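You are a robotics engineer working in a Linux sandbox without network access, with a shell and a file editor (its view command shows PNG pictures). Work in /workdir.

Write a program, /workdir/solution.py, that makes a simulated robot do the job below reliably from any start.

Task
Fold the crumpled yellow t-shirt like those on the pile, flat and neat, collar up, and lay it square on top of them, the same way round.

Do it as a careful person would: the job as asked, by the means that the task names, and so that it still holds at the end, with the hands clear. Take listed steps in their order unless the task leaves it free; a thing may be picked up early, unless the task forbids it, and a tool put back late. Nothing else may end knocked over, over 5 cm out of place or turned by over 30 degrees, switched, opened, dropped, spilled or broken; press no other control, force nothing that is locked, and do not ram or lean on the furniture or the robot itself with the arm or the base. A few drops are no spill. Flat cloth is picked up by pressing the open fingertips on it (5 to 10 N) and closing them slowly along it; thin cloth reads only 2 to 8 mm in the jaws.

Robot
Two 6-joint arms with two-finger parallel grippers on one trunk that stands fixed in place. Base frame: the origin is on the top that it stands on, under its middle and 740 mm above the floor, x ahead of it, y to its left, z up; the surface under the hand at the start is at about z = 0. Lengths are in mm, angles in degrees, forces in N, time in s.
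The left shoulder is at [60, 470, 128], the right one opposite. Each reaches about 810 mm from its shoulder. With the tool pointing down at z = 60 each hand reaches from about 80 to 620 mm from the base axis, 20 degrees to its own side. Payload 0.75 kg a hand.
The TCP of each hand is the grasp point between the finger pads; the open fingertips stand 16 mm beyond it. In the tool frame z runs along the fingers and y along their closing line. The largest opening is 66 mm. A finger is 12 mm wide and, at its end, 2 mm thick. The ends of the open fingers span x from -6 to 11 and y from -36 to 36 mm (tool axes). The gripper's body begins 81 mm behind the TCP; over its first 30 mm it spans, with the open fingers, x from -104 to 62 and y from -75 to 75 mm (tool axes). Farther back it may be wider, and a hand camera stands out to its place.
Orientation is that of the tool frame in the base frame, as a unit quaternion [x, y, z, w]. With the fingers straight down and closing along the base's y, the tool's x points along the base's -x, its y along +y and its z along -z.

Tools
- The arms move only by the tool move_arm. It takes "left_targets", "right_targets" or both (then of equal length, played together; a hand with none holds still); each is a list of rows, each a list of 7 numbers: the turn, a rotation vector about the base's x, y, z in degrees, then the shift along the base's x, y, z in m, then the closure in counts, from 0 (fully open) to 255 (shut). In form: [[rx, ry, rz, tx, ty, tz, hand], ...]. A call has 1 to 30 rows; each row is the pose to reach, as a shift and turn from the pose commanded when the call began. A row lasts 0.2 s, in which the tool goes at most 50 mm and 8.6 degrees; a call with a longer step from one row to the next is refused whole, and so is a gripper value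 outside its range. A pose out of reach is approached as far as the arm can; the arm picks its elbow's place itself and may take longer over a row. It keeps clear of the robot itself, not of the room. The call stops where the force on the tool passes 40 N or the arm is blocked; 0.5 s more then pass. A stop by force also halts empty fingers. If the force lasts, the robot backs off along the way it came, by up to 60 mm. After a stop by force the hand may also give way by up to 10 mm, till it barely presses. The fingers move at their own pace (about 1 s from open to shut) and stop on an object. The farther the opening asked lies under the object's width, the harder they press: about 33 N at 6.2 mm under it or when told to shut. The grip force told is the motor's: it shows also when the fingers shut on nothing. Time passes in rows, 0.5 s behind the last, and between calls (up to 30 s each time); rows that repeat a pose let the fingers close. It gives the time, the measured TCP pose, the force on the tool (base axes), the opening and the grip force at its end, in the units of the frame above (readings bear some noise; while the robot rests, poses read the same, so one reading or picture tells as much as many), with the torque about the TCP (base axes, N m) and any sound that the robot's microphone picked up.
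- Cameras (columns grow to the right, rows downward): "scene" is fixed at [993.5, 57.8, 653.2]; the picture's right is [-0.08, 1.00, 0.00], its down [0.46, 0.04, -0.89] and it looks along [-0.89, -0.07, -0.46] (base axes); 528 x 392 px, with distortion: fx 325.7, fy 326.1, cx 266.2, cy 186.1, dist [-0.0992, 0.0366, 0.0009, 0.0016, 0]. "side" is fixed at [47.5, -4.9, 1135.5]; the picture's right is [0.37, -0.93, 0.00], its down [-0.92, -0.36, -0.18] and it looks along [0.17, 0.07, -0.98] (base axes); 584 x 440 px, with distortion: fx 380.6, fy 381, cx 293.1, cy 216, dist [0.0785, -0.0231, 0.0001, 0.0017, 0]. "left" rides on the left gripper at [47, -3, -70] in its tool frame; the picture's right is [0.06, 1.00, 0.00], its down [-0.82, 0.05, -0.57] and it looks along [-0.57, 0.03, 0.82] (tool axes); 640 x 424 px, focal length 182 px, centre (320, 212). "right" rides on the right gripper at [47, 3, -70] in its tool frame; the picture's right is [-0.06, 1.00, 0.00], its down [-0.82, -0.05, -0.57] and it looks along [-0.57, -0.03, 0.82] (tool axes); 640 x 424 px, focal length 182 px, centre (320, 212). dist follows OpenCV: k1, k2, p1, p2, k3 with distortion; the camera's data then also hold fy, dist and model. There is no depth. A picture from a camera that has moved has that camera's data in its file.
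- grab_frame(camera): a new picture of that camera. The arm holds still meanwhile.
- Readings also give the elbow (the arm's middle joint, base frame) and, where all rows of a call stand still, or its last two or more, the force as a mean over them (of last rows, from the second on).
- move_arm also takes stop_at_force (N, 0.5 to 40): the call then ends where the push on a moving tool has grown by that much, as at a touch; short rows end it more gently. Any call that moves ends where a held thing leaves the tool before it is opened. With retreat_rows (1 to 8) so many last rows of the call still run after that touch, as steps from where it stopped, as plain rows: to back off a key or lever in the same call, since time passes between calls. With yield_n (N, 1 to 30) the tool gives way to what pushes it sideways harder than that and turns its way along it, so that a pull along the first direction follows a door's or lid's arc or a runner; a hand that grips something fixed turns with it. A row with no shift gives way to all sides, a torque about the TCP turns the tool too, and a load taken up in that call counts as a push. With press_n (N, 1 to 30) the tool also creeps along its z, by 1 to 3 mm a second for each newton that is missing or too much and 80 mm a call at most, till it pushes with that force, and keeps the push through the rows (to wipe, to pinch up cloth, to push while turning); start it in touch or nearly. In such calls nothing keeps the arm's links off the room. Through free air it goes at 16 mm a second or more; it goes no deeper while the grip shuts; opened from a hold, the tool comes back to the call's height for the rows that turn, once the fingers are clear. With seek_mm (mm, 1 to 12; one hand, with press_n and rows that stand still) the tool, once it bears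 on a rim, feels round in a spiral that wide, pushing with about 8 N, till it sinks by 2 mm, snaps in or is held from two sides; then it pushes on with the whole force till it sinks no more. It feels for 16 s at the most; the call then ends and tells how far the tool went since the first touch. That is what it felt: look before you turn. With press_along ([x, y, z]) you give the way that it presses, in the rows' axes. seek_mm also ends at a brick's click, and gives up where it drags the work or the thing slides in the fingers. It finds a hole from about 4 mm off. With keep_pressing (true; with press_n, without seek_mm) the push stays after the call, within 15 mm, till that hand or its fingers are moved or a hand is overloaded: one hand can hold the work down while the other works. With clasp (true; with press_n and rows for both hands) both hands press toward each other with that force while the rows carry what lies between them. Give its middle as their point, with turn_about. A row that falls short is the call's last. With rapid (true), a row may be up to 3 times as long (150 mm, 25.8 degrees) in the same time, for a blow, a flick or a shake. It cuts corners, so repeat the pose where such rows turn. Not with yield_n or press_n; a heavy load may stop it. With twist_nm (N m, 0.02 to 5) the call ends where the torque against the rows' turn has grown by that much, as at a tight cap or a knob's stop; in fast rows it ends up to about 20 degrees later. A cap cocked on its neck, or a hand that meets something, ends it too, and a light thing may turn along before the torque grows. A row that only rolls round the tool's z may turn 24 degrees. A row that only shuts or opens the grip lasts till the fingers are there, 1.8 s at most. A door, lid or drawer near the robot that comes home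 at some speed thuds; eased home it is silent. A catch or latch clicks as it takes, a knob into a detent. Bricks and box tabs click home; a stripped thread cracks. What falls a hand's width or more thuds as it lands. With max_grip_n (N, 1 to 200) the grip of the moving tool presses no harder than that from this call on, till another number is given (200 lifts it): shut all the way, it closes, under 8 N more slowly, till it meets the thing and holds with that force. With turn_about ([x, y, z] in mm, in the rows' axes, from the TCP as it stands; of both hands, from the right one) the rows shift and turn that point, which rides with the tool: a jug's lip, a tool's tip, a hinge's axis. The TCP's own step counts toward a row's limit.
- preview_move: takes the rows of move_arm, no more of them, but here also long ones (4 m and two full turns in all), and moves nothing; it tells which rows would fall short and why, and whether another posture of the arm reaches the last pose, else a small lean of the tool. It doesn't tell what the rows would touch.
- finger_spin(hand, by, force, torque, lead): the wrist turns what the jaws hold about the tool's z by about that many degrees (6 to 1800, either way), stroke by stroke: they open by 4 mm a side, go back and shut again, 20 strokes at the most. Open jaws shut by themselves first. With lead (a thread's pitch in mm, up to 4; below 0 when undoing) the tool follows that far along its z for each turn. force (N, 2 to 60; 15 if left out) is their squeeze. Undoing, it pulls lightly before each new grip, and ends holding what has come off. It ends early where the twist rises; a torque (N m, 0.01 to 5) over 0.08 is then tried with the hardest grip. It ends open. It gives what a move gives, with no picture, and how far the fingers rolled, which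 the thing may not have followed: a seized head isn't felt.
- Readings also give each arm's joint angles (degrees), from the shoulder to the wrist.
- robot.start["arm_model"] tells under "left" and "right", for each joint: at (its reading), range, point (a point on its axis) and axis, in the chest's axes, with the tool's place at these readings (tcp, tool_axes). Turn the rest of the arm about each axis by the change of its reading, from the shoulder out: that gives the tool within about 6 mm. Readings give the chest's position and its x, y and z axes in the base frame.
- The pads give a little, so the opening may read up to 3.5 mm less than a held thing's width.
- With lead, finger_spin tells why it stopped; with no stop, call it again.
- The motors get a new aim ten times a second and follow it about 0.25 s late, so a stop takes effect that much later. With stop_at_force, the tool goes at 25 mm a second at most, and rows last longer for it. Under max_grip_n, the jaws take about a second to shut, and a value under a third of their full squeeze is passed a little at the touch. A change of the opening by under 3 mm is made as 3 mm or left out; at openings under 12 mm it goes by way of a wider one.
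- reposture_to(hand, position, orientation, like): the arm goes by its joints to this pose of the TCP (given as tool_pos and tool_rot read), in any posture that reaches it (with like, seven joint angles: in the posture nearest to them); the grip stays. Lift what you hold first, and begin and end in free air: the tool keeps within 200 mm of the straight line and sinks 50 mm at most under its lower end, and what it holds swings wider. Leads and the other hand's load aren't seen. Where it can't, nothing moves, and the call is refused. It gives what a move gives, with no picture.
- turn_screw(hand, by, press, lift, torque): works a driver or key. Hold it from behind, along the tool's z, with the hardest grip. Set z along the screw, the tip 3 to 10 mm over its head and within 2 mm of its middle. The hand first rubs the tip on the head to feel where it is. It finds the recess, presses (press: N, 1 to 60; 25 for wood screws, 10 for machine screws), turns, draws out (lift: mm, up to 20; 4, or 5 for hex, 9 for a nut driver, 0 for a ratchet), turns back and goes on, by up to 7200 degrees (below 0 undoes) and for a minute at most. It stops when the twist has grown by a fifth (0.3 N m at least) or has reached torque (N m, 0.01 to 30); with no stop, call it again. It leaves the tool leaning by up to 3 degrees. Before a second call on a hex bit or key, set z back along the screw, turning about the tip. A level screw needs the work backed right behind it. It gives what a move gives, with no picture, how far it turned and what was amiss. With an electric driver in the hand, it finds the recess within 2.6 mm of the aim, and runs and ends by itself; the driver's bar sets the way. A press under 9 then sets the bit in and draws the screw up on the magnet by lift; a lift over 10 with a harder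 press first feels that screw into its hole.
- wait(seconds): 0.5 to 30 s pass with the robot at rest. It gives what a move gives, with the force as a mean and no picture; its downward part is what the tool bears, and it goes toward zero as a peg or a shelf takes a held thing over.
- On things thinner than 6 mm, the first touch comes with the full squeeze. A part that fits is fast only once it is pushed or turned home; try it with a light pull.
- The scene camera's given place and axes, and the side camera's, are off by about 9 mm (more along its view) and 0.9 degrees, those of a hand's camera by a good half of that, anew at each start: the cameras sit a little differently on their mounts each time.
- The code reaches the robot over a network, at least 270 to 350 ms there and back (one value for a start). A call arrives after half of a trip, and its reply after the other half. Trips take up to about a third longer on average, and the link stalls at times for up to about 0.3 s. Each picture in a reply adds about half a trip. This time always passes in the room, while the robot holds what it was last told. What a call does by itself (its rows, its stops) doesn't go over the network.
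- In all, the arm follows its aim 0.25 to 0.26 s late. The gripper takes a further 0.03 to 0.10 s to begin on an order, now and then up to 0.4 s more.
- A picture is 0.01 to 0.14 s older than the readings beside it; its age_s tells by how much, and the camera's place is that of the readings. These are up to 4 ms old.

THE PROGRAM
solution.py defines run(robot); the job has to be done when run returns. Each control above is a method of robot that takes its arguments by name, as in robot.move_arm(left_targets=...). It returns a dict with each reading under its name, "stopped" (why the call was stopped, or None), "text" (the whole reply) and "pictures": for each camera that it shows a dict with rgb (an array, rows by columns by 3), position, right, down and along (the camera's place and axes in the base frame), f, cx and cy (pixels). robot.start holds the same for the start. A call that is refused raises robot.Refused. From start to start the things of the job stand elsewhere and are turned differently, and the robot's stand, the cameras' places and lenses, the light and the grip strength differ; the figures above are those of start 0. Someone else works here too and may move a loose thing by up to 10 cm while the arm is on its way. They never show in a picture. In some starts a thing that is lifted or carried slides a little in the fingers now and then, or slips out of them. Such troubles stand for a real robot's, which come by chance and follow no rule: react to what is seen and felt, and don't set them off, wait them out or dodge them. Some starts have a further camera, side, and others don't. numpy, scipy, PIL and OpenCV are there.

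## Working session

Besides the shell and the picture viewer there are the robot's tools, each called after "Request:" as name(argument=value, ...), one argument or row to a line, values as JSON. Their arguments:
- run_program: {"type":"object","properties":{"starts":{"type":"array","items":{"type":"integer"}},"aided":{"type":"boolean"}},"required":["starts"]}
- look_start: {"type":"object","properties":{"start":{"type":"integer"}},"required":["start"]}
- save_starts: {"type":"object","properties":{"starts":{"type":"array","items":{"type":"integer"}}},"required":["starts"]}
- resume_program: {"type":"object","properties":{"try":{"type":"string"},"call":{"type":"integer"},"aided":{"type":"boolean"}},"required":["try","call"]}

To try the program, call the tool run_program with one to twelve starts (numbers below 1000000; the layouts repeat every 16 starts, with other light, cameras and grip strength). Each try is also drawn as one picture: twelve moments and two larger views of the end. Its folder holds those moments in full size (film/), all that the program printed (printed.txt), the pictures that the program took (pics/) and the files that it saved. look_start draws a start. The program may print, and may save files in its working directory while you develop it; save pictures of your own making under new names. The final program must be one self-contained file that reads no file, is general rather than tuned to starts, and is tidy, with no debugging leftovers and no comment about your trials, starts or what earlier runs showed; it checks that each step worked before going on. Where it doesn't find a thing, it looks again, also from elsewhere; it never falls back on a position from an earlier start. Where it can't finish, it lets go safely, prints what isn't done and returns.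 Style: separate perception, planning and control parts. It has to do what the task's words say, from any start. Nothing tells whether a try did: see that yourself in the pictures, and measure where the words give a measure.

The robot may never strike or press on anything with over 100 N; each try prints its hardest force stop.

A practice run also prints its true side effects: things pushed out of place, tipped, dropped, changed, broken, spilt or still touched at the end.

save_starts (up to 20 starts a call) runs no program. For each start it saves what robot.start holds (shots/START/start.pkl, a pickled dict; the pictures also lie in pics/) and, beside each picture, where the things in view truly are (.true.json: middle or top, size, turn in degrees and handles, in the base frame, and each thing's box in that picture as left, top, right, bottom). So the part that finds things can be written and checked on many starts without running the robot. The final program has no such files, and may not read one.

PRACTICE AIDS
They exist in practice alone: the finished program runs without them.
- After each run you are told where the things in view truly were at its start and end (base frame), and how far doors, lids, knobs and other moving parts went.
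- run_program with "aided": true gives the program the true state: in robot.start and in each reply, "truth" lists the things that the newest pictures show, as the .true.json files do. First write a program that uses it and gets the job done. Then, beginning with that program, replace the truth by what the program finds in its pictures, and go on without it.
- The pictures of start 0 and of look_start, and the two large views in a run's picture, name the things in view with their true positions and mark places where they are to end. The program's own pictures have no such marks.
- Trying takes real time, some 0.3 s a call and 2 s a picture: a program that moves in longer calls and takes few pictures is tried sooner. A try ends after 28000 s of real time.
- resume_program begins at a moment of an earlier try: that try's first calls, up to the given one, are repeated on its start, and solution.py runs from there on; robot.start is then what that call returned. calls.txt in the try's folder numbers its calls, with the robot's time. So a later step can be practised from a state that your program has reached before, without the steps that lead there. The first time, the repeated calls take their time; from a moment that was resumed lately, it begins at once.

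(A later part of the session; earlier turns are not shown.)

```bash
cd /workdir; cat dev/cloth.py; cat dev/mock.py; cat dev/seq.py dev/zoom.py dev/sc.py dev/mont.py
```

```text
"""Rough single-sheet cloth model (mm, s) used only to debug logic offline."""
import re, numpy as np, cv2
from scipy.spatial import Delaunay
from jit import compile_src
HALF = [(145,0),(145,255),(185,240),(243,308),(145,370),(55,400)]
OUTLINE = np.array(HALF + [(0,388)] + [(-u,v) for u,v in HALF[::-1]], float)
def vec(src):
    out = []
    for l in src.split('\n'):
        l = re.sub(r'dot\((\w+),(\w+)\)', r'(\1_0*\2_0+\1_1*\2_1+\1_2*\2_2)', l)
        out += [l.replace('@', '_%d' % c).replace('$', str(c)) for c in range(3)] if '@' in l or '$' in l else [l]
    return '\n'.join(out)
DETECT = '''
    nc = 0
    for k in range(0, nt*3, 3):
        i1 = T[k]; i2 = T[k+1]; i3 = T[k+2]
        c@ = (X[i1+$]+X[i2+$]+X[i3+$])/3
        a@ = X[i2+$]-X[i1+$]
        b@ = X[i3+$]-X[i1+$]
        aa = dot(a,a); ab = dot(a,b); bb = dot(b,b); det = aa*bb-ab*ab+1e-9
        for i0 in range(0, nv*3, 3):
            q_0 = X[i0]-c_0; q_1 = X[i0+1]-c_1; q_2 = X[i0+2]-c_2
            if dot(q,q) > 560.0: continue
            if i0 == i1 or i0 == i2 or i0 == i3: continue
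            if FL[i0] > 0.3 and FL[i1]+FL[i2]+FL[i3] > 0.3: continue
            p@ = X[i0+$]-X[i1+$]
            pa = dot(p,a); pb = dot(p,b)
            u = (bb*pa-ab*pb)/det; v = (aa*pb-ab*pa)/det
            if u < -0.15 or v < -0.15 or u+v > 1.15: continue
            u = max(u, 0.0); v = max(v, 0.0); s = max(u+v, 1.0); u = u/s; v = v/s
            d@ = p@-u*a@-v*b@
            l = sqrt(dot(d,d))+1e-9
            if l > gap or nc > 19000: continue
            j = nc*4; CI[j] = i0; CI[j+1] = i1; CI[j+2] = i2; CI[j+3] = i3
            CW[j] = 1.0; CW[j+1] = u+v-1; CW[j+2] = -u; CW[j+3] = -v
            CN[j+$] = d@/l
            nc += 1
    for k in range(0, ne*2, 2):
        i0 = ED[k]; i1 = ED[k+1]; j = k*2
        EM[j+$] = (X[i0+$]+X[i1+$])*0.5
    for k in range(0, ne*2, 2):
        i0 = ED[k]; i1 = ED[k+1]; j = k*2
        c@ = EM[j+$]
        a@ = X[i1+$]-X[i0+$]
        aa = dot(a,a)
        for m in range(j+4, ne*4, 4):
            q_0 = EM[m]-c_0; q_1 = EM[m+1]-c_1; q_2 = EM[m+2]-c_2
            if dot(q,q) > 560.0: continue
            i2 = E4[m]; i3 = E4[m+1]
            if i0 == i2 or i0 == i3 or i1 == i2 or i1 == i3: continue
            if FL[i0]+FL[i1] > 0.3 and FL[i2]+FL[i3] > 0.3: continue
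            b@ = X[i3+$]-X[i2+$]
            p@ = X[i0+$]-X[i2+$]
            ab = dot(a,b); bb = dot(b,b); pa = dot(p,a); pb = dot(p,b); det = aa*bb-ab*ab
            if det < 0.01*aa*bb: continue
            u = (ab*pb-bb*pa)/det; v = (aa*pb-ab*pa)/det
            if u < 0.0 or u > 1.0 or v < 0.0 or v > 1.0: continue
            d@ = p@+u*a@-v*b@
            l = sqrt(dot(d,d))+1e-9
            if l > gap or nc > 19000: continue
            j = nc*4; CI[j] = i0; CI[j+1] = i1; CI[j+2] = i2; CI[j+3] = i3
            CW[j] = 1-u; CW[j+1] = u; CW[j+2] = v-1; CW[j+3] = -v
            CN[j+$] = d@/l
            nc += 1
'''
STEP = vec('''
nv = N[0]; ne = N[1]; nt = N[2]; nb = N[3]
dt = P[0]; th = P[1]; gap = P[2]; fc = P[3]; ft = P[4]; damp = 1-P[5]*dt; comp = P[6]; kk = 0; bend = P[7]*dt*dt; visc = P[8]
px0 = P[10]; px1 = P[11]; py0 = P[12]; py1 = P[13]; pz = P[14]
for i in range(0, nv*3, 3):
    FL[i] = FL[i]*0.7
nx = 0
for k in range(0, ne*2, 2):
    i0 = ED[k]; i1 = ED[k+1]; j = k*2
    EM[j+$] = (X[i0+$]+X[i1+$])*0.5
for k in range(0, nt*3, 3):
    i1 = T[k]; i2 = T[k+1]; i3 = T[k+2]
    c@ = (X[i1+$]+X[i2+$]+X[i3+$])/3
    a@ = X[i2+$]-X[i1+$]
    b@ = X[i3+$]-X[i1+$]
    aa = dot(a,a); ab = dot(a,b); bb = dot(b,b); det = aa*bb-ab*ab+1e-9
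    e_0 = a_1*b_2-a_2*b_1; e_1 = a_2*b_0-a_0*b_2; e_2 = a_0*b_1-a_1*b_0
    for m in range(0, ne*4, 4):
        q_0 = EM[m]-c_0; q_1 = EM[m+1]-c_1; q_2 = EM[m+2]-c_2
        if dot(q,q) > 560.0: continue
        i0 = E4[m]; i = E4[m+1]
        if i0 == i1 or i0 == i2 or i0 == i3 or i == i1 or i == i2 or i == i3: continue
        p@ = X[i0+$]-X[i1+$]
        r@ = X[i+$]-X[i1+$]
        pa = dot(p,e); pb = dot(r,e)
        if pa*pb >= 0.0: continue
        s = pa/(pa-pb)
        p@ = p@+s*(r@-p@)
        pa = dot(p,a); pb = dot(p,b)
        u = (bb*pa-ab*pb)/det; v = (aa*pb-ab*pa)/det
        if u < 0.0 or v < 0.0 or u+v > 1.0: continue
        FL[i0] = 1.0; FL[i] = 1.0; FL[i1] = 1.0; FL[i2] = 1.0; FL[i3] = 1.0
        nx += 1
N[6] = nx
for it in range(N[4]):
''' + DETECT + '''
    for isub in range(8):
        kk += 1; frac = kk/(8.0*N[4])
        for i in range(0, nv*3, 3):
            O[i+$] = X[i+$]
            X[i+$] += V[i+$]*damp
            X[i+2] -= 9810*dt*dt
        for k in range(0, nb*4, 4):
            i0 = B[k]; i1 = B[k+1]; i2 = B[k+2]; i3 = B[k+3]
            w0 = BW[k]; w1 = BW[k+1]; w2 = BW[k+2]; w3 = BW[k+3]
            d@ = bend*(w0*O[i0+$]+w1*O[i1+$]+w2*O[i2+$]+w3*O[i3+$]+visc*(w0*V[i0+$]+w1*V[i1+$]+w2*V[i2+$]+w3*V[i3+$]))
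            X[i0+$] -= w0*d@
            X[i1+$] -= w1*d@
            X[i2+$] -= w2*d@
            X[i3+$] -= w3*d@
        for i in range(0, nv*3, 3):
            if W[i] < 0.5:
                X[i+$] = A0[i+$]+(A1[i+$]-A0[i+$])*frac
        for irep in range(2):
            for k in range(ne):
                i0 = ED[k*2]; i1 = ED[k*2+1]; w0 = W[i0]; w1 = W[i1]
                d@ = X[i1+$]-X[i0+$]
                l = sqrt(dot(d,d))+1e-9; s = (l-L0[k])/(l*(w0+w1+1e-9))
                if s < 0.0: s = s*comp
                w0 = w0*s; w1 = w1*s
                X[i0+$] += w0*d@
                X[i1+$] -= w1*d@
        for k in range(0, nc*4, 4):
            i0 = CI[k]; i1 = CI[k+1]; i2 = CI[k+2]; i3 = CI[k+3]
            w0 = CW[k]; w1 = CW[k+1]; w2 = CW[k+2]; w3 = CW[k+3]
            d@ = w0*X[i0+$]+w1*X[i1+$]+w2*X[i2+$]+w3*X[i3+$]
            e@ = CN[k+$]
            pen = th-dot(d,e)
            if pen < 0.0: continue
            u0 = w0*W[i0]; u1 = w1*W[i1]; u2 = w2*W[i2]; u3 = w3*W[i3]; s = u0*w0+u1*w1+u2*w2+u3*w3
            if s < 0.1: continue
            r@ = d@-(w0*O[i0+$]+w1*O[i1+$]+w2*O[i2+$]+w3*O[i3+$])
            rn = dot(r,e); pen = min(pen, 0.12-min(rn, 0.0))
            r@ -= rn*e@
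            f = min(1.0, fc*pen/(sqrt(dot(r,r))+1e-12))
            d@ = (pen*e@-f*r@)/s
            X[i0+$] += u0*d@
            X[i1+$] += u1*d@
            X[i2+$] += u2*d@
            X[i3+$] += u3*d@
        for i in range(0, nv*3, 3):
            if W[i] > 0.5:
                fl = th*0.5
                if X[i] > px0 and X[i] < px1 and X[i+1] > py0 and X[i+1] < py1:
                    if O[i+2] > pz-6: fl += pz
                    else:
                        X[i] = O[i]; X[i+1] = O[i+1]
                if X[i] > 638.0 and X[i+2] < 210.0: X[i] = 638.0
                pen = fl-X[i+2]
                if pen > 0.0:
                    X[i+2] = fl; dx = X[i]-O[i]; dy = X[i+1]-O[i+1]
                    f = min(1.0, ft*pen/(sqrt(dx*dx+dy*dy)+1e-12)); X[i] -= f*dx; X[i+1] -= f*dy
            V[i+$] = X[i+$]-O[i+$]
N[5] = nc
''')
def inside(p): return cv2.pointPolygonTest(OUTLINE.astype(np.float32), (float(p[0]), float(p[1])), True)
class Cloth:
    def __init__(s, h=20, ell=20, mu_c=0.5, mu_t=0.5, comp=0.05, th=3.0):
        pts = []
        for a, b in zip(OUTLINE, np.roll(OUTLINE, -1, 0)):
            n = max(1, round(np.linalg.norm(b-a)/h)); pts += [a+(b-a)*i/n for i in range(n)]
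        nbd = len(pts)
        for r, u in enumerate(np.arange(-20, 21)*h*0.866):
            pts += [p for p in ((u, v+(r % 2)*h/2) for v in np.arange(0, 420, h)) if inside(p) > 0.55*h]
        uv = np.array(pts, float)
        for _ in range(4):
            T = np.array([t for t in Delaunay(uv).simplices if inside(uv[t].mean(0)) > 1])
            acc = 0*uv; cnt = np.zeros(len(uv))
            for k in range(3): np.add.at(acc, T[:, k], uv[T[:, k-1]]+uv[T[:, k-2]]); np.add.at(cnt, T[:, k], 2)
            uv[nbd:] = (acc/cnt[:, None])[nbd:]
        ed = {}
        for t in T:
            for k in range(3): ed.setdefault(tuple(sorted((t[k], t[k-1]))), []).append(t[k-2])
        E = np.array(list(ed)); B = []; BW = []
        cr = lambda a, b: abs(a[0]*b[1]-a[1]*b[0]); cot = lambda a, b: a@b/cr(a, b)
        area = sum(cr(uv[t[1]]-uv[t[0]], uv[t[2]]-uv[t[0]]) for t in T)/2
        for (a, b), o in ed.items():
            if len(o) < 2: continue
            e0, e1, e2, e3, e4 = uv[b]-uv[a], uv[o[0]]-uv[a], uv[o[1]]-uv[a], uv[o[0]]-uv[b], uv[o[1]]-uv[b]
            c1, c2, c3, c4 = cot(e0, e1), cot(e0, e2), cot(-e0, e3), cot(-e0, e4)
            B.append((a, b, *o)); BW.append(np.array([c3+c4, c1+c2, -c1-c3, -c2-c4])*np.sqrt(1/((cr(e0, e1)+cr(e0, e2))/2)/(area/len(uv))))
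        s.uv, s.T, s.E, s.area = uv, T, E, area; n = len(uv); I = lambda a: np.ascontiguousarray(a, np.int64)
        s.X = np.c_[uv, np.full(n, 2.)].copy(); s.V = 0*s.X; s.W = np.ones((n, 3)); s.A0 = 0*s.X; s.A1 = 0*s.X
        s.P = np.array([0.00083333, th, 11, mu_c, mu_t, 3, comp, 9810*ell**3, 3., 0, 20, 250, -346, -156, 62], float)
        s.N = I([n, len(E), len(T), len(B), 3, 0, 0])
        s.fn = compile_src(STEP, dict(FL=0*s.X, X=s.X, V=s.V, W=s.W, O=0*s.X, A0=s.A0, A1=s.A1, P=s.P, N=s.N, T=I(T*3), ED=I(E*3), E4=I(np.c_[E*3, E]), EM=np.zeros(4*len(E)),
            L0=np.linalg.norm(uv[E[:, 0]]-uv[E[:, 1]], axis=1), B=I(np.array(B)*3), BW=np.array(BW), CI=I(np.zeros(80000)), CW=np.zeros(80000), CN=np.zeros(80000)))
        near = lambda p: int(np.argmin(np.linalg.norm(uv-p, axis=1)))
        s.keys = [near(p) for p in (OUTLINE[-1], OUTLINE[0], OUTLINE[-4], OUTLINE[3], OUTLINE[6])]
    def step(s, idx=(), target=None):
        """advance 0.02 s with vertices idx driven to target"""
        s.W[:] = 1
        if len(idx): s.W[idx] = 0; s.A0[idx] = s.X[idx]; s.A1[idx] = target
        s.fn()
RASTER = '''
nw = N[1]; nh = N[2]
for k in range(0, N[0]*9, 9):
    x0 = Q[k]; y0 = Q[k+1]; z0 = Q[k+2]; x1 = Q[k+3]; y1 = Q[k+4]; z1 = Q[k+5]; x2 = Q[k+6]; y2 = Q[k+7]; z2 = Q[k+8]
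    det = (x1-x0)*(y2-y0)-(x2-x0)*(y1-y0)
    if det*det < 1e-9 or z0 < 5.0 or z1 < 5.0 or z2 < 5.0: continue
    for j in range(int(max(0.0, min(y0, min(y1, y2)))), int(min(nh-1.0, max(y0, max(y1, y2))))+1):
        for i in range(int(max(0.0, min(x0, min(x1, x2)))), int(min(nw-1.0, max(x0, max(x1, x2))))+1):
            u = ((i-x0)*(y2-y0)-(x2-x0)*(j-y0))/det; v = ((x1-x0)*(j-y0)-(i-x0)*(y1-y0))/det
            if u < 0.0 or v < 0.0 or u+v > 1.0: continue
            z = 1/((1-u-v)/z0+u/z1+v/z2); m = (j*nw+i)*4
            if z < G[m]:
                G[m] = z; G[m+1] = k/9; G[m+2] = u*z/z1; G[m+3] = v*z/z2
'''
_Q = np.zeros((4000, 3, 3)); _G = np.zeros(4*1300*900); _N = np.zeros(3, np.int64); _r = compile_src(RASTER, dict(Q=_Q, G=_G, N=_N))
def raster(tri, w, h):
    _Q[:len(tri)] = tri; _N[:] = len(tri), w, h; G = _G[:4*w*h].reshape(h, w, 4); G[..., 0] = 1e9; G[..., 1] = -1; _r(); return G
def texture():
    t = np.zeros((420, 520, 3), np.uint8); t[:] = (200, 163, 55); back = t.copy(); f = lambda p: (np.array(p)+(260, 0)).astype(np.int32)
    cv2.circle(t, tuple(map(int, f((36, 283)))), 27, (235, 95, 60), -1)
    cv2.fillPoly(t, [f([(-66, 215), (50, 215), (-4, 285), (-20, 285)])], (85, 95, 70))
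    cv2.fillPoly(t, [f([(-22, 280), (-4, 280), (-4, 298), (-22, 298)])], (235, 95, 60))
    cv2.fillPoly(t, [f([(-75, 195), (75, 195), (75, 220), (-75, 220)])], (80, 130, 170))
    return t, back
if __name__ == '__main__':
    import time
    c = Cloth(); print(c.N, c.area); c.X[:, :2] += (300, 0); k = [c.keys[3]]; p = c.X[k].copy(); t = time.time()
    for i in range(200): c.step(k, p+np.array([-150, -100, 560])*min(1, i/120))
    print(time.time()-t, c.N, c.X[c.keys].round(), np.abs(c.V).max()/c.P[0])
"""Mock robot on the local cloth model."""
import sys, os, pickle, json, time, numpy as np, cv2
sys.path.insert(0, '/workdir/dev')
from scipy.spatial.transform import Rotation as R
import cloth, geo, ctl
H = ('left', 'right')
def box(c, M, half):
    s = np.array([[i, j, k] for i in (-1, 1) for j in (-1, 1) for k in (-1, 1)])*half
    v = c + s@M.T
    return v[[[0,1,3],[0,3,2],[4,5,7],[4,7,6],[0,1,5],[0,5,4],[2,3,7],[2,7,6],[0,2,6],[0,6,4],[1,3,7],[1,7,5]]]
def link(a, b, w):
    z = (b-a)/np.linalg.norm(b-a); x = np.cross(z, [0.01, 0.02, 1]); x /= np.linalg.norm(x)
    return box((a+b)/2, np.c_[x, np.cross(z, x), z], [w, w, np.linalg.norm(b-a)/2])
class Mock:
    class Refused(Exception): pass
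    def __init__(s, start, seed=0, flat=None, slip=0, true_camera=None, **kw):
        s.rng = np.random.default_rng(seed); s.c = cloth.Cloth(**kw); s.t = 0; s.slip = slip; s.calls = 0
        st = pickle.load(open(f'/workdir/shots/{start}/start.pkl', 'rb')); s.cams = st['pictures']; s.bg = {}; s.true = {}
        y = [t for t in json.load(open(f'/workdir/shots/{start}/pics/000_side.true.json'))['things'] if 'yellow' in t['name']][0]
        for k in ('side', 'scene'):
            c = s.cams[k]; m = np.zeros(c['rgb'].shape[:2], np.uint8); a = np.linspace(0, 6.28, 30)
            hsv = cv2.cvtColor(c['rgb'], cv2.COLOR_RGB2HSV_FULL)
            cv2.fillConvexPoly(m, cv2.convexHull(np.vstack([geo.project(c, np.c_[y['centre'][0]+145*np.cos(a), y['centre'][1]+145*np.sin(a), 0*a+z]) for z in (0, 60)]).astype(np.int32)), 1)
            q = ((hsv[..., 1] > 100) & (hsv[..., 0] > 22) & (hsv[..., 0] < 45) & (m > 0)).astype(np.uint8); m[:] = 0
            if q.any(): cv2.fillConvexPoly(m, cv2.convexHull(cv2.findNonZero(q)), 1)
            s.bg[k] = cv2.inpaint(c['rgb'], cv2.dilate(m, np.ones((9, 9))), 5, cv2.INPAINT_TELEA)
            s.true[k] = true_camera(c) if true_camera else c
        s.cp = {h: np.array(st[h+'_tool_pos']) for h in H}; s.cr = {h: R.from_quat(st[h+'_tool_rot']) for h in H}
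        s.p = dict(s.cp); s.r = dict(s.cr); s.cw = {h: 66. for h in H}; s.w = dict(s.cw); s.hold = {h: None for h in H}; s.F = {h: 0 for h in H}
        s.err = {h: np.r_[s.rng.normal(0, 2.5, 2), 0] for h in H}; s.tex = cloth.texture(); s.quiet = 0; s.frames = []
        c = s.c; a = s.rng.uniform(0, 360)
        if flat is not None:
            x, yy, a, up = flat; uv = (c.uv-(0, 200))*(1 if up else -1, 1)
            c.X[:] = R.from_euler('z', a-90, degrees=True).apply(np.c_[uv, 0*uv[:, 0]+1.5])+(x, yy, 0)
        else:
            c.X[:] = R.from_euler('z', a, degrees=True).apply(np.c_[(c.uv-(0, 200))*(s.rng.choice([-1, 1]), 1), 0*c.uv[:, 0]+1.5])+(330, 150, 0)
            k = [s.rng.integers(len(c.X))]; p = c.X[k].copy(); top = np.array([[330, 150, 480]]); c.P[5] = 6
            for i in range(90): c.step(k, p+(top-p)*min(1, i/60))
            for i in range(70): c.step(k, top-[20*np.sin(i/6), 20*np.cos(i/9)-20, 400*i/70])
            for i in range(40): c.step()
            c.P[5] = 3; c.X[:, :2] += np.array(y['centre'][:2])+(40, 0)-c.X[:, :2].mean(0); c.V[:] = 0
        s.start = {**st, **s.reply(), 'pictures': {k: s.picture(k) for k in ('side', 'scene')}}
    def truth(s):
        k = s.c.X[s.c.keys].round().tolist()
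        return [dict(name='yellow t-shirt', own_corners=k[:4], neck=k[4], lies_open=0, top_z=round(s.c.X[:, 2].max()))]
    def reply(s, stopped=None):
        d = dict(stopped=stopped, text='', t=round(s.t, 1), pictures={}, truth=s.truth())
        for h in H:
            d.update({h+'_tool_pos': s.p[h].round(1).tolist(), h+'_tool_rot': s.r[h].as_quat().tolist(), h+'_wrist_force': [0, 0, round(s.F[h], 1)], h+'_gripper_width': round(s.w[h], 1), h+'_finger_force': 25*(s.cw[h] < 1)})
        return d
    def support(s, p):
        P = s.c.P; return P[14] if P[10] < p[0] < P[11] and P[12] < p[1] < P[13] else 0
    def tick(s):
        s.t += 0.02; idx = []; tg = []; X = s.c.X; near = False; lost = None
        for h in H:
            s.p[h] = s.p[h]+(s.cp[h]-s.p[h])*0.13; s.r[h] = R.from_rotvec((s.cr[h]*s.r[h].inv()).as_rotvec()*0.13)*s.r[h]
            M = s.r[h].as_matrix(); tip = s.p[h]+16*M[:, 2]; low = tip[2]+min(11*M[2, 0], -6*M[2, 0])-abs(M[2, 1])*s.w[h]/2; fl = s.support(tip)
            loc = (X-s.p[h]-s.err[h])@M; G = s.hold[h]
            under = (np.hypot(*(X[:, :2]-tip[:2]).T) < 14) & (X[:, 2] < fl+30)
            fl += 0 if G or s.cw[h] < 1 else min(under.sum(), 6)*1.
            s.F[h] = max(0, fl-(s.cp[h][2]-s.p[h][2]+low))*2 if low < fl+0.5 else 0
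            if low < fl: s.p[h] = s.p[h]+(0, 0, fl-low)
            w0 = s.w[h]; s.w[h] += np.clip(s.cw[h]-w0, -1.4, 1.4)
            if G is None and s.cw[h] < w0-0.5 and w0 > 15 and low < fl+4:
                k = np.nonzero((abs(loc[:, 0]-2.5) < 13) & (abs(loc[:, 1]) < w0/2+4) & (loc[:, 2] > -25))[0]
                if len(k) and w0 > 15: G = s.hold[h] = dict(k=k, loc=loc[k], w0=w0, wmin=min(2+len(k)*0.5, 12), share=1.)
            if G and s.cw[h] > G['w0']*G['share']+4 and s.w[h] > G['wmin']+5: G = s.hold[h] = None
            if G and s.slip and s.w[h] < G['wmin']+1 and low > 80 and s.rng.random() < s.slip*0.02: G = s.hold[h] = None; lost = h
            if G:
                s.w[h] = max(s.w[h], G['wmin']); f = G['share'] = min(G['share'], s.w[h]/G['w0']); q = G['loc'].copy(); g = np.sqrt(1-f*f)
                up = np.maximum(G['w0']/2-abs(q[:, 1]), 0); lay = 16-q[:, 2]
                q[:, 1] = q[:, 1]*f+np.sign(q[:, 1])*g*(1+0.5*(lay-lay.min())); q[:, 2] -= up*g*0.9
                idx += list(G['k']); tg += list(s.p[h]+s.err[h]+q@M.T)
        if idx or s.quiet < 25:
            s.c.step(np.array(idx, int), np.array(tg)); s.quiet = 0 if idx else s.quiet+1 if np.percentile(abs(s.c.V), 97)/s.c.P[0] < 12 else 0
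            if s.quiet == 25: s.c.V[:] = 0
        return lost
    def run_for(s, T):
        for _ in range(round(T/0.02)): s.tick()
    def move_arm(s, left_targets=None, right_targets=None, rapid=False, **kw):
        s.calls += 1; rows = {h: np.array(v, float) for h, v in zip(H, (left_targets, right_targets)) if v is not None}; k = 3 if rapid else 1
        assert len({len(v) for v in rows.values()}) == 1 and all(1 <= len(v) <= 30 for v in rows.values())
        P = {}; Q = {}; W = {}
        for h, v in rows.items():
            P[h] = np.vstack([s.cp[h], s.cp[h]+1000*v[:, 3:6]]); Q[h] = [s.cr[h]]+[R.from_rotvec(a, degrees=True)*s.cr[h] for a in v[:, :3]]; W[h] = 66*(1-v[:, 6]/255)
            assert np.linalg.norm(np.diff(P[h], axis=0), axis=1).max() <= 50*k and 0 <= v[:, 6].min() and v[:, 6].max() <= 255
            assert max(np.degrees((a*b.inv()).magnitude()) for a, b in zip(Q[h], Q[h][1:])) <= 8.6*k
            for p, q in zip(P[h][1:], Q[h][1:]):
                d, j = ctl.ik(h, p, q)
                if d > 596 or j[1] > 69 or abs(j[4]) > 124 or abs(j[3]) > 110 or abs(j[5]) > 172: print('MOCK reach', h, p, d, j)
        import lib
        def pz(p, q):
            M = q.as_matrix(); yaw = lib.heading(M[:2, 1])-90; return np.r_[p, yaw, lib.heading([-M[2, 2], M[:2, 2]@lib.unit(yaw)])]
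        gaps = [lib.clearance({h: pz(P[h][i], Q[h][i]) if h in rows else pz(s.cp[h], s.cr[h]) for h in H}) for i in range(len(next(iter(P.values()))))]
        if min(gaps) < 5: print('MOCK clearance call', s.calls, round(min(gaps)))
        s.run_for(0.16); stopped = None
        for i in range(len(next(iter(rows.values())))):
            for f in np.arange(1, 11)/10:
                for h in rows:
                    s.cp[h] = P[h][i]*(1-f)+P[h][i+1]*f; s.cr[h] = R.from_rotvec((Q[h][i+1]*Q[h][i].inv()).as_rotvec()*f)*Q[h][i]; s.cw[h] = W[h][i]
                lost = s.tick()
                if lost: stopped = f'stopped in row {i} ({lost} hand): the held thing left the tool; the commanded pose is now the measured one'
            if all(np.allclose(P[h][i], P[h][i+1]) for h in rows):
                for _ in range(50):
                    if all(abs(s.w[h]-s.cw[h]) < 1 or (s.hold[h] and s.w[h] <= s.hold[h]['wmin']) for h in rows): break
                    s.tick()
            if s.hold['left'] and s.hold['right']:
                a, b = s.hold['left']['k'], s.hold['right']['k']
                ex = (np.linalg.norm(s.c.X[a][:, None]-s.c.X[b], axis=2)-np.linalg.norm(s.c.uv[a][:, None]-s.c.uv[b], axis=2)).max()
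                if ex > 18: print('MOCK overstretch', round(ex))
            if stopped: break
        s.run_for(0.5)
        if stopped: s.cp = dict(s.p); s.cr = dict(s.r)
        r = s.reply(stopped); s.run_for(0.18); s.frames.append(s.film()); return r
    def wait(s, seconds): s.run_for(seconds); return s.reply()
    def scene_tris(s):
        out = []
        for h in H:
            M = s.r[h].as_matrix(); p = s.p[h]+s.err[h]; w = p-200*M[:, 2]; d, j = ctl.ik(h, s.p[h], s.r[h])
            out += [box(p+M@[2, y*(s.w[h]/2+4), -32], M, [7, 4, 48]) for y in (-1, 1)]+[box(p+M@[0, 0, -97], M, [25, 70, 16]), box(p+M@[-70, 0, -95], M, [25, 22, 16]), link(p-110*M[:, 2], w, 28)]
            if j is not None:
                a, b = np.radians([j[0], j[1]+11.3]); e = ctl.SH[h]+306*np.array([np.sin(b)*np.cos(a), np.sin(b)*np.sin(a), np.cos(b)]); out += [link(e, w, 26), link(ctl.SH[h], e, 20)]
        return np.vstack(out)
    def render(s, c, bg):
        X, T = s.c.X, s.c.T; tri = np.vstack([X[T], s.scene_tris()]); hh, ww = bg.shape[:2]
        G = cloth.raster(np.concatenate([geo.project(c, tri)*2+0.5, ((tri-c['position'])@c['along'])[..., None]], -1), 2*ww, 2*hh)
        im = cv2.resize(bg, (2*ww, 2*hh)); k = G[..., 1].round().astype(int); im[k >= len(T)] = (52, 52, 54); m = (k >= 0) & (k < len(T))
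        k = k[m]; b = np.c_[1-G[m][:, 2]-G[m][:, 3], G[m][:, 2:]]; uv = np.einsum('ij,ijk->ik', b, s.c.uv[T[k]])
        n = np.cross(X[T[:, 1]]-X[T[:, 0]], X[T[:, 2]]-X[T[:, 0]]); vn = 0*X
        for i in range(3): np.add.at(vn, T[:, i], n)
        vn /= np.linalg.norm(vn, axis=1)[:, None]; front = (n*(c['position']-X[T[:, 0]])).sum(1)[k] > 0
        N = np.einsum('ij,ijk->ik', b, vn[T[k]]); u, v = (uv[:, 0]+260).astype(int), uv[:, 1].astype(int).clip(0)
        col = np.where(front[:, None], s.tex[0][v, u], s.tex[1][v, u])*(0.55+0.45*abs(N[:, 2:]))
        z = np.zeros(m.shape, np.float32); z[m] = np.einsum('ij,ij->i', b, X[T[k], 2]); ao = 1-np.clip((cv2.GaussianBlur(z, (0, 0), 5)-z)*0.06, 0, 0.4)
        im[m] = col; im = cv2.resize((im*ao[..., None]).astype(np.float32), (ww, hh), interpolation=cv2.INTER_AREA)
        return np.clip(cv2.GaussianBlur(im, (0, 0), 0.6)+s.rng.normal(0, 2, im.shape), 0, 255).astype(np.uint8)
    def film(s):
        c = dict(position=np.array([900., 40, 1000]), right=np.array([0, 1., 0]), down=np.array([0.83, 0, -0.558]), along=np.array([-0.558, 0, -0.83]), f=270, cx=160, cy=125)
        bg = np.full((220, 320, 3), 170, np.uint8); P = s.c.P
        cv2.fillPoly(bg, [geo.project(c, [[P[10], P[12], P[14]], [P[11], P[12], P[14]], [P[11], P[13], P[14]], [P[10], P[13], P[14]]]).astype(np.int32)], (190, 80, 70))
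        im = s.render(c, bg); cv2.putText(im, '%d %.0fs x%d' % (s.calls, s.t, s.c.N[6]), (42, 34), 0, .45, (0, 0, 0)); return im
    def picture(s, k): return {**s.cams[k], 'rgb': s.render(s.true[k], s.bg[k])} if k in s.bg else s.cams[k]
    def grab_frame(s, camera): s.calls += 1; s.run_for(0.4); return dict(pictures={camera: s.picture(camera)}, truth=s.truth(), stopped=None, text='')
    def save_film(s, path, cols=6):
        f = [cv2.resize(a[20:200, 40:280], (200, 150), interpolation=cv2.INTER_AREA) for a in s.frames]; cols = 8; f += [0*f[0]]*(-len(f) % cols)
        cv2.imwrite(path, np.vstack([np.hstack(f[i:i+cols]) for i in range(0, len(f), cols)])[..., ::-1])
if __name__ == '__main__':
    import runpy, traceback
    start = int(sys.argv[1]); kw = eval('dict(%s)' % (sys.argv[3] if len(sys.argv) > 3 else '')); d = f'/workdir/mock/m_start{start}'
    os.system(f'rm -rf {d}; mkdir -p {d}'); src = os.path.abspath(sys.argv[2]); os.chdir(d); t = time.time()
    m = Mock(start, **{'seed': start, **kw})
    try: runpy.run_path(src)['run'](m)
    except Exception: traceback.print_exc()
    m.save_film('film.png'); np.save('X.npy', m.c.X); print('mock', start, 'sim', round(m.t), 'real', round(time.time()-t))
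import sys, glob, cv2, numpy as np
# seq.py out run starts... : one row of annotated top views per start
out, run = sys.argv[1:3]; rows=[]; W=int(sys.argv[3]); cols=1600//W
for s in sys.argv[4:]:
    ims=[]
    for f in sorted(glob.glob(f'/workdir/runs/{run}_start{s}/v*.png') if run!='m' else glob.glob(f'/workdir/mock/m_start{s}/v*.png')):
        if 'heap' in f: continue
        im=cv2.imread(f)[10:340,50:520]; im=cv2.resize(im,(W,W*33//47),interpolation=cv2.INTER_AREA); cv2.putText(im,s+' '+f.split('/')[-1][1:-4],(2,im.shape[0]-4),0,.4,(255,255,255),1); ims.append(im)
    ims+=[0*ims[0]]*(-len(ims)%cols)
    rows+=[np.hstack(ims[i:i+cols]) for i in range(0,len(ims),cols)]
cv2.imwrite(out,np.vstack(rows))
import sys, glob, os; sys.path.insert(0,'/workdir/dev')
import geo
from lib import *
# zoom.py out cols x0,x1,y0,y1,res,z  run:start:call ...
out, cols = sys.argv[1], int(sys.argv[2]); x0,x1,y0,y1,res,z = map(float, sys.argv[3].split(',')); ims=[]
for a in sys.argv[4:]:
    r,s,c = a.split(':'); d=glob.glob(f'/workdir/runs/{r}_start{s}*/pics')[0]; fs=sorted(glob.glob(d+'/*_side.png'))
    p0=geo.load(fs[1]); cam=Camera(p0); cam.calibrate(p0['rgb']); p=geo.load(fs[int(c)] if c[0] in '-+' else f'{d}/{int(c):03d}_side.png')
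    X,Y=np.meshgrid(np.arange(x1,x0,-res),np.arange(y1,y0,-res),indexing='ij'); uv=cam.project(np.dstack([X,Y,0*X+z])).astype(np.float32)
    im=cv2.remap(p['rgb'],uv[...,0],uv[...,1],cv2.INTER_CUBIC)
    for g in range(-600,700,50):
        if x0<g<x1: im[int((x1-g)/res),::6]=255; cv2.putText(im,str(g),(0,int((x1-g)/res)),0,.3,(0,0,0))
        if y0<g<y1: im[::6,int((y1-g)/res)]=255; cv2.putText(im,str(g),(int((y1-g)/res),8),0,.3,(0,0,0))
    cv2.putText(im,a,(30,im.shape[0]-4),0,.45,(255,255,255)); ims.append(im)
ims+=[0*ims[0]]*(-len(ims)%cols)
cv2.imwrite(out,np.vstack([np.hstack(ims[i:i+cols]) for i in range(0,len(ims),cols)])[...,::-1])
import sys, glob; sys.path.insert(0,'/workdir/dev')
import geo, cv2, numpy as np
# sc.py out cols size  run:start:index:x,y,z,halfwidth
out, cols, S = sys.argv[1], int(sys.argv[2]), int(sys.argv[3]); ims=[]
for a in sys.argv[4:]:
    r,s,c,q=a.split(':'); q=np.array(list(map(float,q.split(',')))); f=sorted(glob.glob(f'/workdir/runs/{r}_start{s}/pics/*_scene.png'))[int(c)]; p=geo.load(f)
    u=geo.project(p,q[:3]); h=q[3]*p['f']/((q[:3]-p['position'])@p['along']); k=S/2/h
    im=cv2.warpAffine(p['rgb'],np.array([[k,0,S/2-k*u[0]],[0,k,S*3/8-k*u[1]]]),(S,S*3//4),flags=cv2.INTER_CUBIC); cv2.putText(im,f'{s} {f[-13:-10]} {p["position"].round()}',(2,12),0,.4,(255,255,255)); ims.append(im)
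ims+=[0*ims[0]]*(-len(ims)%cols)
cv2.imwrite(out,np.vstack([np.hstack(ims[i:i+cols]) for i in range(0,len(ims),cols)])[...,::-1])
import sys, glob, cv2, numpy as np
# usage: mont.py out cols width crop(x0,y0,x1,y1|-) files...
out, cols, W, crop = sys.argv[1], int(sys.argv[2]), int(sys.argv[3]), sys.argv[4]
ims=[]
for f in sys.argv[5:]:
    im=cv2.imread(f)
    if im is None: continue
    if crop!='-':
        a,b,c,d=map(int,crop.split(',')); im=im[b:d,a:c]
    if not ims: H=int(im.shape[0]*W/im.shape[1])
    im=cv2.resize(im,(W,H),interpolation=cv2.INTER_AREA if im.shape[1]>W else cv2.INTER_CUBIC)
    p=f.split('/'); cv2.putText(im,p[1].split('start')[-1]+' '+p[-1][:-4],(3,H-5),0,.5,(0,0,0),3); cv2.putText(im,p[1].split('start')[-1]+' '+p[-1][:-4],(3,H-5),0,.5,(255,255,255),1)
    ims.append(im)
while len(ims)%cols: ims.append(0*ims[0])
cv2.imwrite(out,np.vstack([np.hstack(ims[i:i+cols]) for i in range(0,len(ims),cols)]))
```

View /workdir/start0/pics/000_scene.png

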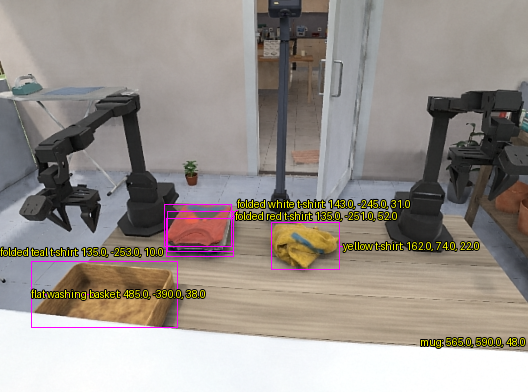

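View /workdir/start0/pics/000_side.png

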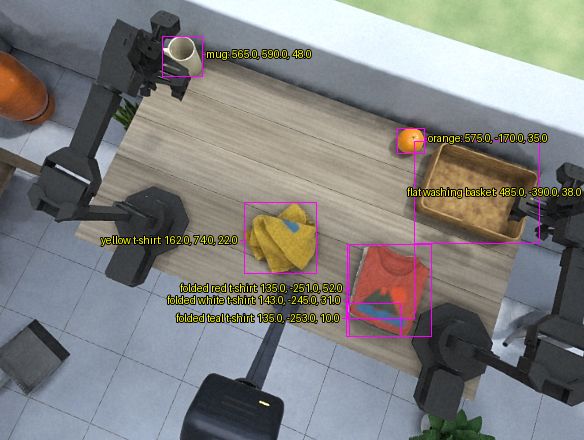

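```bash
cd /workdir; python3 dev/seq.py view/a.png 007 320 6 7 8 9 10 11; cat runs/007_start11/log.txt | cut -c1-200 | head -90
```

```text
VARIANT 56 2 shake 1 tuck True shoulders False
  #1 t=1.7 real=2 cpu=0.0 | l [302. 539. 236.] F[3. 1. 2.] w65.9 | r [ 306. -538.  237.] F[ 4. -2.  2.] w65.9 
  #2 pic [[151, 112, 3], [208, 135, 2], [229, 64, 1], [173, 249, 2]] [253.0, 159.0, 2.0] 0.22 65.0
LOOK heap area 312
ACT hang [163. 252.] 0.33
  #3 t=5.6 real=5 cpu=1.2 | l [168. 241.  48.] F[0. 0. 2.] w55.6 
  #4 t=9.4 real=79 cpu=0.0 | l [162. 242.  44.] F[ 0. -1. -5.] w3.5 
PINCH left [166. 240.] dev 0 tilt 0 width 56 rows 2 held 3.5
  #5 t=12.7 real=72 cpu=0.0 | l [361.  -1. 578.] F[-1. -0.  2.] w3.5 
  #6 t=15.4 real=35 cpu=0.1 | l [361.  -1. 573.] F[ 1. -1.  2.] w3.5 
  #8 t=20.8 real=61 cpu=0.1 | l [330. 498.  45.] F[0. 1. 3.] w3.2 
  #9 pic [[436, 184, 13], [286, 73, 2], [430, 113, 1], [323, 509, 27]] [364.0, 323.0, 1.0] 0.38 44.0
LOOK line area 569
  line length 436.0
ACT both
  #10 t=24.2 real=30 cpu=0.2 | r [286.  69.  44.] F[ -4. -11.  -0.] w57.0 
  #11 t=31.5 real=112 cpu=0.0 | r [291.  70.  32.] F[ 5. 11. -2.] w3.2 
PINCH right [288.  74.] dev 1 tilt 0 width 56 rows 2 held 3.2
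  #12 t=34.6 real=60 cpu=0.0 | l [549. 326. 384.] F[ 9. -3.  7.] w3.2 | r [ 548. -110.  378.] F[7. 5. 2.] w3.0 
  stretch 434.2679115046491 lag [  5.  -4. -15.] [  7.   5. -21.]
  #13 t=36.7 real=27 cpu=0.1 | l [546. 326. 394.] F[ 2. -1.  4.] w3.2 | r [ 544. -112.  394.] F[-9. -5. -7.] w3.0 
  #15 t=41.3 real=38 cpu=0.1 | l [210. 327.  31.] F[ 4. -4. -2.] w3.2 | r [ 214. -108.   26.] F[ 2.  7. -2.] w3.0 
  #16 pic [[437, 61, 2], [217, -106, 7], [539, -3, 5], [206, 334, 14]] [445.0, 234.0, 2.0] 0.6 39.0
LOOK draped area 828
  hem 0.87 [273. -88.] [538. -13.] 276.0
ACT apex right 475.0 [538. -13.]
  #17 t=44.4 real=19 cpu=0.2 | r [ 212. -110.   81.] F[ 1.  0. -4.] w40.2 
  #18 t=46.7 real=18 cpu=0.1 | r [515.  -6.  48.] F[-5. -6.  1.] w55.9 
  #19 t=50.0 real=29 cpu=0.0 | r [517.  -8.  30.] F[ 6.  8. -3.] w3.0 
PINCH right [527.  -5.] dev 40 tilt 0 width 56 rows 2 held 3.0
  #20 t=52.9 real=32 cpu=0.0 | l [548. 338. 382.] F[ 2. -1. -1.] w3.2 | r [ 546. -121.  376.] F[ 2.  4. -1.] w3.0 
  stretch 465.14978354524334 lag [  5.  -7. -17.] [  4.   9. -22.]
  #21 t=55.0 real=22 cpu=0.1 | l [543. 336. 395.] F[ 1. -2.  3.] w3.2 | r [ 542. -125.  394.] F[-8. -5. -8.] w3.0 
  #23 t=59.8 real=46 cpu=0.1 | l [212. 342.  33.] F[ 3. -5. -2.] w3.2 | r [ 212. -122.   29.] F[4. 9. 0.] w3.0 
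  #24 pic [[509, 216, 2], [480, -86, 5], [220, -117, 6], [207, 350, 15]] [283.0, 96.0, 6.0] 0.69 33.0
LOOK apex area 961
  hem 0.99 [483. -83.] [509. 215.] 298.0
ACT hem
  #25 t=62.7 real=37 cpu=0.1 | l [209. 345.  87.] F[ 2.  0. -4.] w40.2 | r [ 210. -127.   82.] F[ 0.  1. -3.] w40.2 
  #26 t=65.7 real=7 cpu=0.2 | l [494. 207.  46.] F[ 1. -1.  2.] w54.3 | r [475. -73.  40.] F[-4. -6.  0.] w57.0 
  #27 t=73.5 real=62 cpu=0.1 | l [489. 207.  33.] F[ 2. -2. -3.] w4.3 | r [468. -70.  33.] F[-1.  2. -2.] w3.8 
PINCH left [496. 205.] dev -3 tilt 0 width 56 rows 2 held 4.3
PINCH right [471. -71.] dev 19 tilt 0 width 56 rows 2 held 3.8
  #28 t=76.8 real=26 cpu=0.1 | l [576. 163. 464.] F[11. -6.  7.] w4.1 | r [ 580. -114.  457.] F[ 2.  2. -1.] w3.5 
  stretch 277.3235345912834 lag [  8. -10. -22.] [ 12.   9. -28.]
  #29 t=78.9 real=13 cpu=0.1 | l [564. 167. 485.] F[-2. -1.  2.] w4.1 | r [ 572. -120.  478.] F[-10.  -5.  -7.] w3.5 
  #31 t=84.1 real=39 cpu=0.1 | l [151. 163.  30.] F[  2. -10.  -1.] w4.3 | r [ 152. -112.   30.] F[ 1.  9. -0.] w3.5 
  #32 t=87.0 real=24 cpu=0.0 | l [150. 167.  83.] F[-0. -1. -4.] w40.5 | r [ 150. -115.   83.] F[ 0.  1. -5.] w39.4 
  #33 t=89.7 real=9 cpu=0.0 | l [300. 541. 236.] F[-3. -1. -3.] w65.9 | r [ 299. -541.  234.] F[-4.  2. -3.] w65.9 
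  #34 pic [[129, 156, 29], [152, -104, 23], [442, -202, 4], [460, 185, 20]] [520.0, 39.0, 2.0] 0.89 33.0
LOOK hem area 1344
FRAME [117.  25.] W 312 L 416 axis 2 u -244.0 197.0
ACT tuck 1
  #36 t=94.6 real=5 cpu=0.4 | l [495. 128.  47.] F[ 1. -1.  3.] w38.9 | r [130. 110.  47.] F[ -0. -12.  -0.] w39.4 
  #37 t=102.5 real=63 cpu=0.1 | l [493. 127.  23.] F[-8.  5. -1.] w3.8 | r [132. 111.  23.] F[1. 5. 2.] w3.2 
PINCH right [130. 114.] dev 21 tilt 0 width 40 rows 2 held 3.2
PINCH left [496. 126.] dev 0 tilt 0 width 40 rows 2 held 3.8
  #38 t=107.6 real=35 cpu=0.3 | l [493. 126.  21.] F[ 8. -7.  7.] w3.8 | r [130. 113.  25.] F[ -1. -11.   2.] w3.2 
  #39 t=109.5 real=11 cpu=0.0 | l [494. 137.  61.] F[ 2. -1. -3.] w40.0 | r [129. 113.  64.] F[ 0. 15. -0.] w40.2 
  #40 t=112.6 real=8 cpu=0.0 | l [305. 542. 235.] F[5. 1. 2.] w65.9 | r [ 300. -538.  238.] F[-3.  1. -3.] w65.9 
  #41 pic [[173, 128, 12], [140, -72, 18], [442, -196, 5], [451, -13, 2]] [522.0, 50.0, 2.0] 0.7 31.0
LOOK side area 1055
ACT tuck -1
  #42 t=116.8 real=4 cpu=0.3 | l [138. -62.  44.] F[-0.  2.  3.] w40.0 | r [497. -50.  50.] F[1. 1. 4.] w38.9 
  #43 t=120.5 real=26 cpu=0.0 | l [137. -60.  22.] F[ 0. -4.  2.] w4.3 | r [494. -51.  21.] F[ 9. 11.  0.] w3.0 
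PINCH left [136. -62.] dev 1 tilt 0 width 40 rows 2 held 4.3
PINCH right [498. -50.] dev 2 tilt 0 width 40 rows 2 held 3.0
  #44 t=125.6 real=41 cpu=0.3 | l [139. -62.  23.] F[-0. 10.  3.] w4.3 | r [497. -54.  26.] F[-7. -8.  2.] w3.0 
  #45 t=128.0 real=20 cpu=0.0 | l [138. -61.  63.] F[ 1. -2. -5.] w40.2 | r [496. -56.  68.] F[11.  9. -2.] w40.2 
  #46 t=130.9 real=3 cpu=0.0 | l [298. 537. 234.] F[-2. -0. -3.] w65.9 | r [ 307. -540.  237.] F[ 5. -1.  2.] w65.6 
  #47 pic [[175, 130, 12], [135, -74, 3], [453, 63, 15], [449, -36, 1]] [525.0, 34.0, 2.0] 0.51 29.0
LOOK side area 770
STRIP -92.40759281743141 86.00714158894262 -6.626185989660368 414.44974310221033
  #49 t=134.7 real=3 cpu=0.3 | l [316. 114.  54.] F[ 1. -1.  3.] w40.5 | r [322. -56.  54.] F[1. 1. 3.] w39.4 
  #50 t=138.8 real=26 cpu=0.1 | l [312. 117.  44.] F[ 1. -1. -5.] w3.0 | r [320. -59.  43.] F[-1.  1. -4.] w3.8 
PINCH left [318. 107.] dev -2 tilt 30 width 40 rows 2 held 3.0
PINCH right [323. -49.] dev 1 tilt 30 width 40 rows 2 held 3.8
  #51 t=142.3 real=25 cpu=0.1 | l [127. 108.  35.] F[1. 0. 3.] w3.0 | r [136. -63.  39.] F[-0.  0.  3.] w3.5 
  #52 t=144.2 real=11 cpu=0.0 | l [126. 112.  84.] F[-0. -1. -4.] w40.2 | r [134. -68.  86.] F[ 0.  0. -4.] w39.7 
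  #53 t=147.0 real=3 cpu=0.0 | l [300. 540. 235.] F[-2. -1. -4.] w65.9 | r [ 299. -539.  236.] F[-4.  1. -3.] w65.9 
  #54 pic [[270, 173, 4], [289, -76, 7], [258, 34, 16], [295, 50, 3]] [325.0, 42.0, 2.0] 0.34 40.0
LOOK half area 485
PACKET [[-105.   -6.]
 [ 127.  210.]]
  #56 t=150.9 real=3 cpu=0.2 | r [124.  22.  53.] F[0. 1. 2.] w65.9 
  #57 t=158.7 real=54 cpu=0.0 | r [127.  19.  38.] F[ 1.  1. -3.] w5.7 
PINCH right [125.  22.] dev 1 tilt 0 width 66 rows 2 held 5.7
  #58 t=162.6 real=25 cpu=0.0 | r [ 259. -247.  325.] F[2. 4. 4.] w5.7 
  #60 t=165.5 real=15 cpu=0.0 | r [  39. -250.   96.] F[1. 1. 3.] w5.7 
  #61 t=167.6 real=12 cpu=0.0 | r [  39. -252.  147.] F[-0.  1. -4.] w54.5 
```

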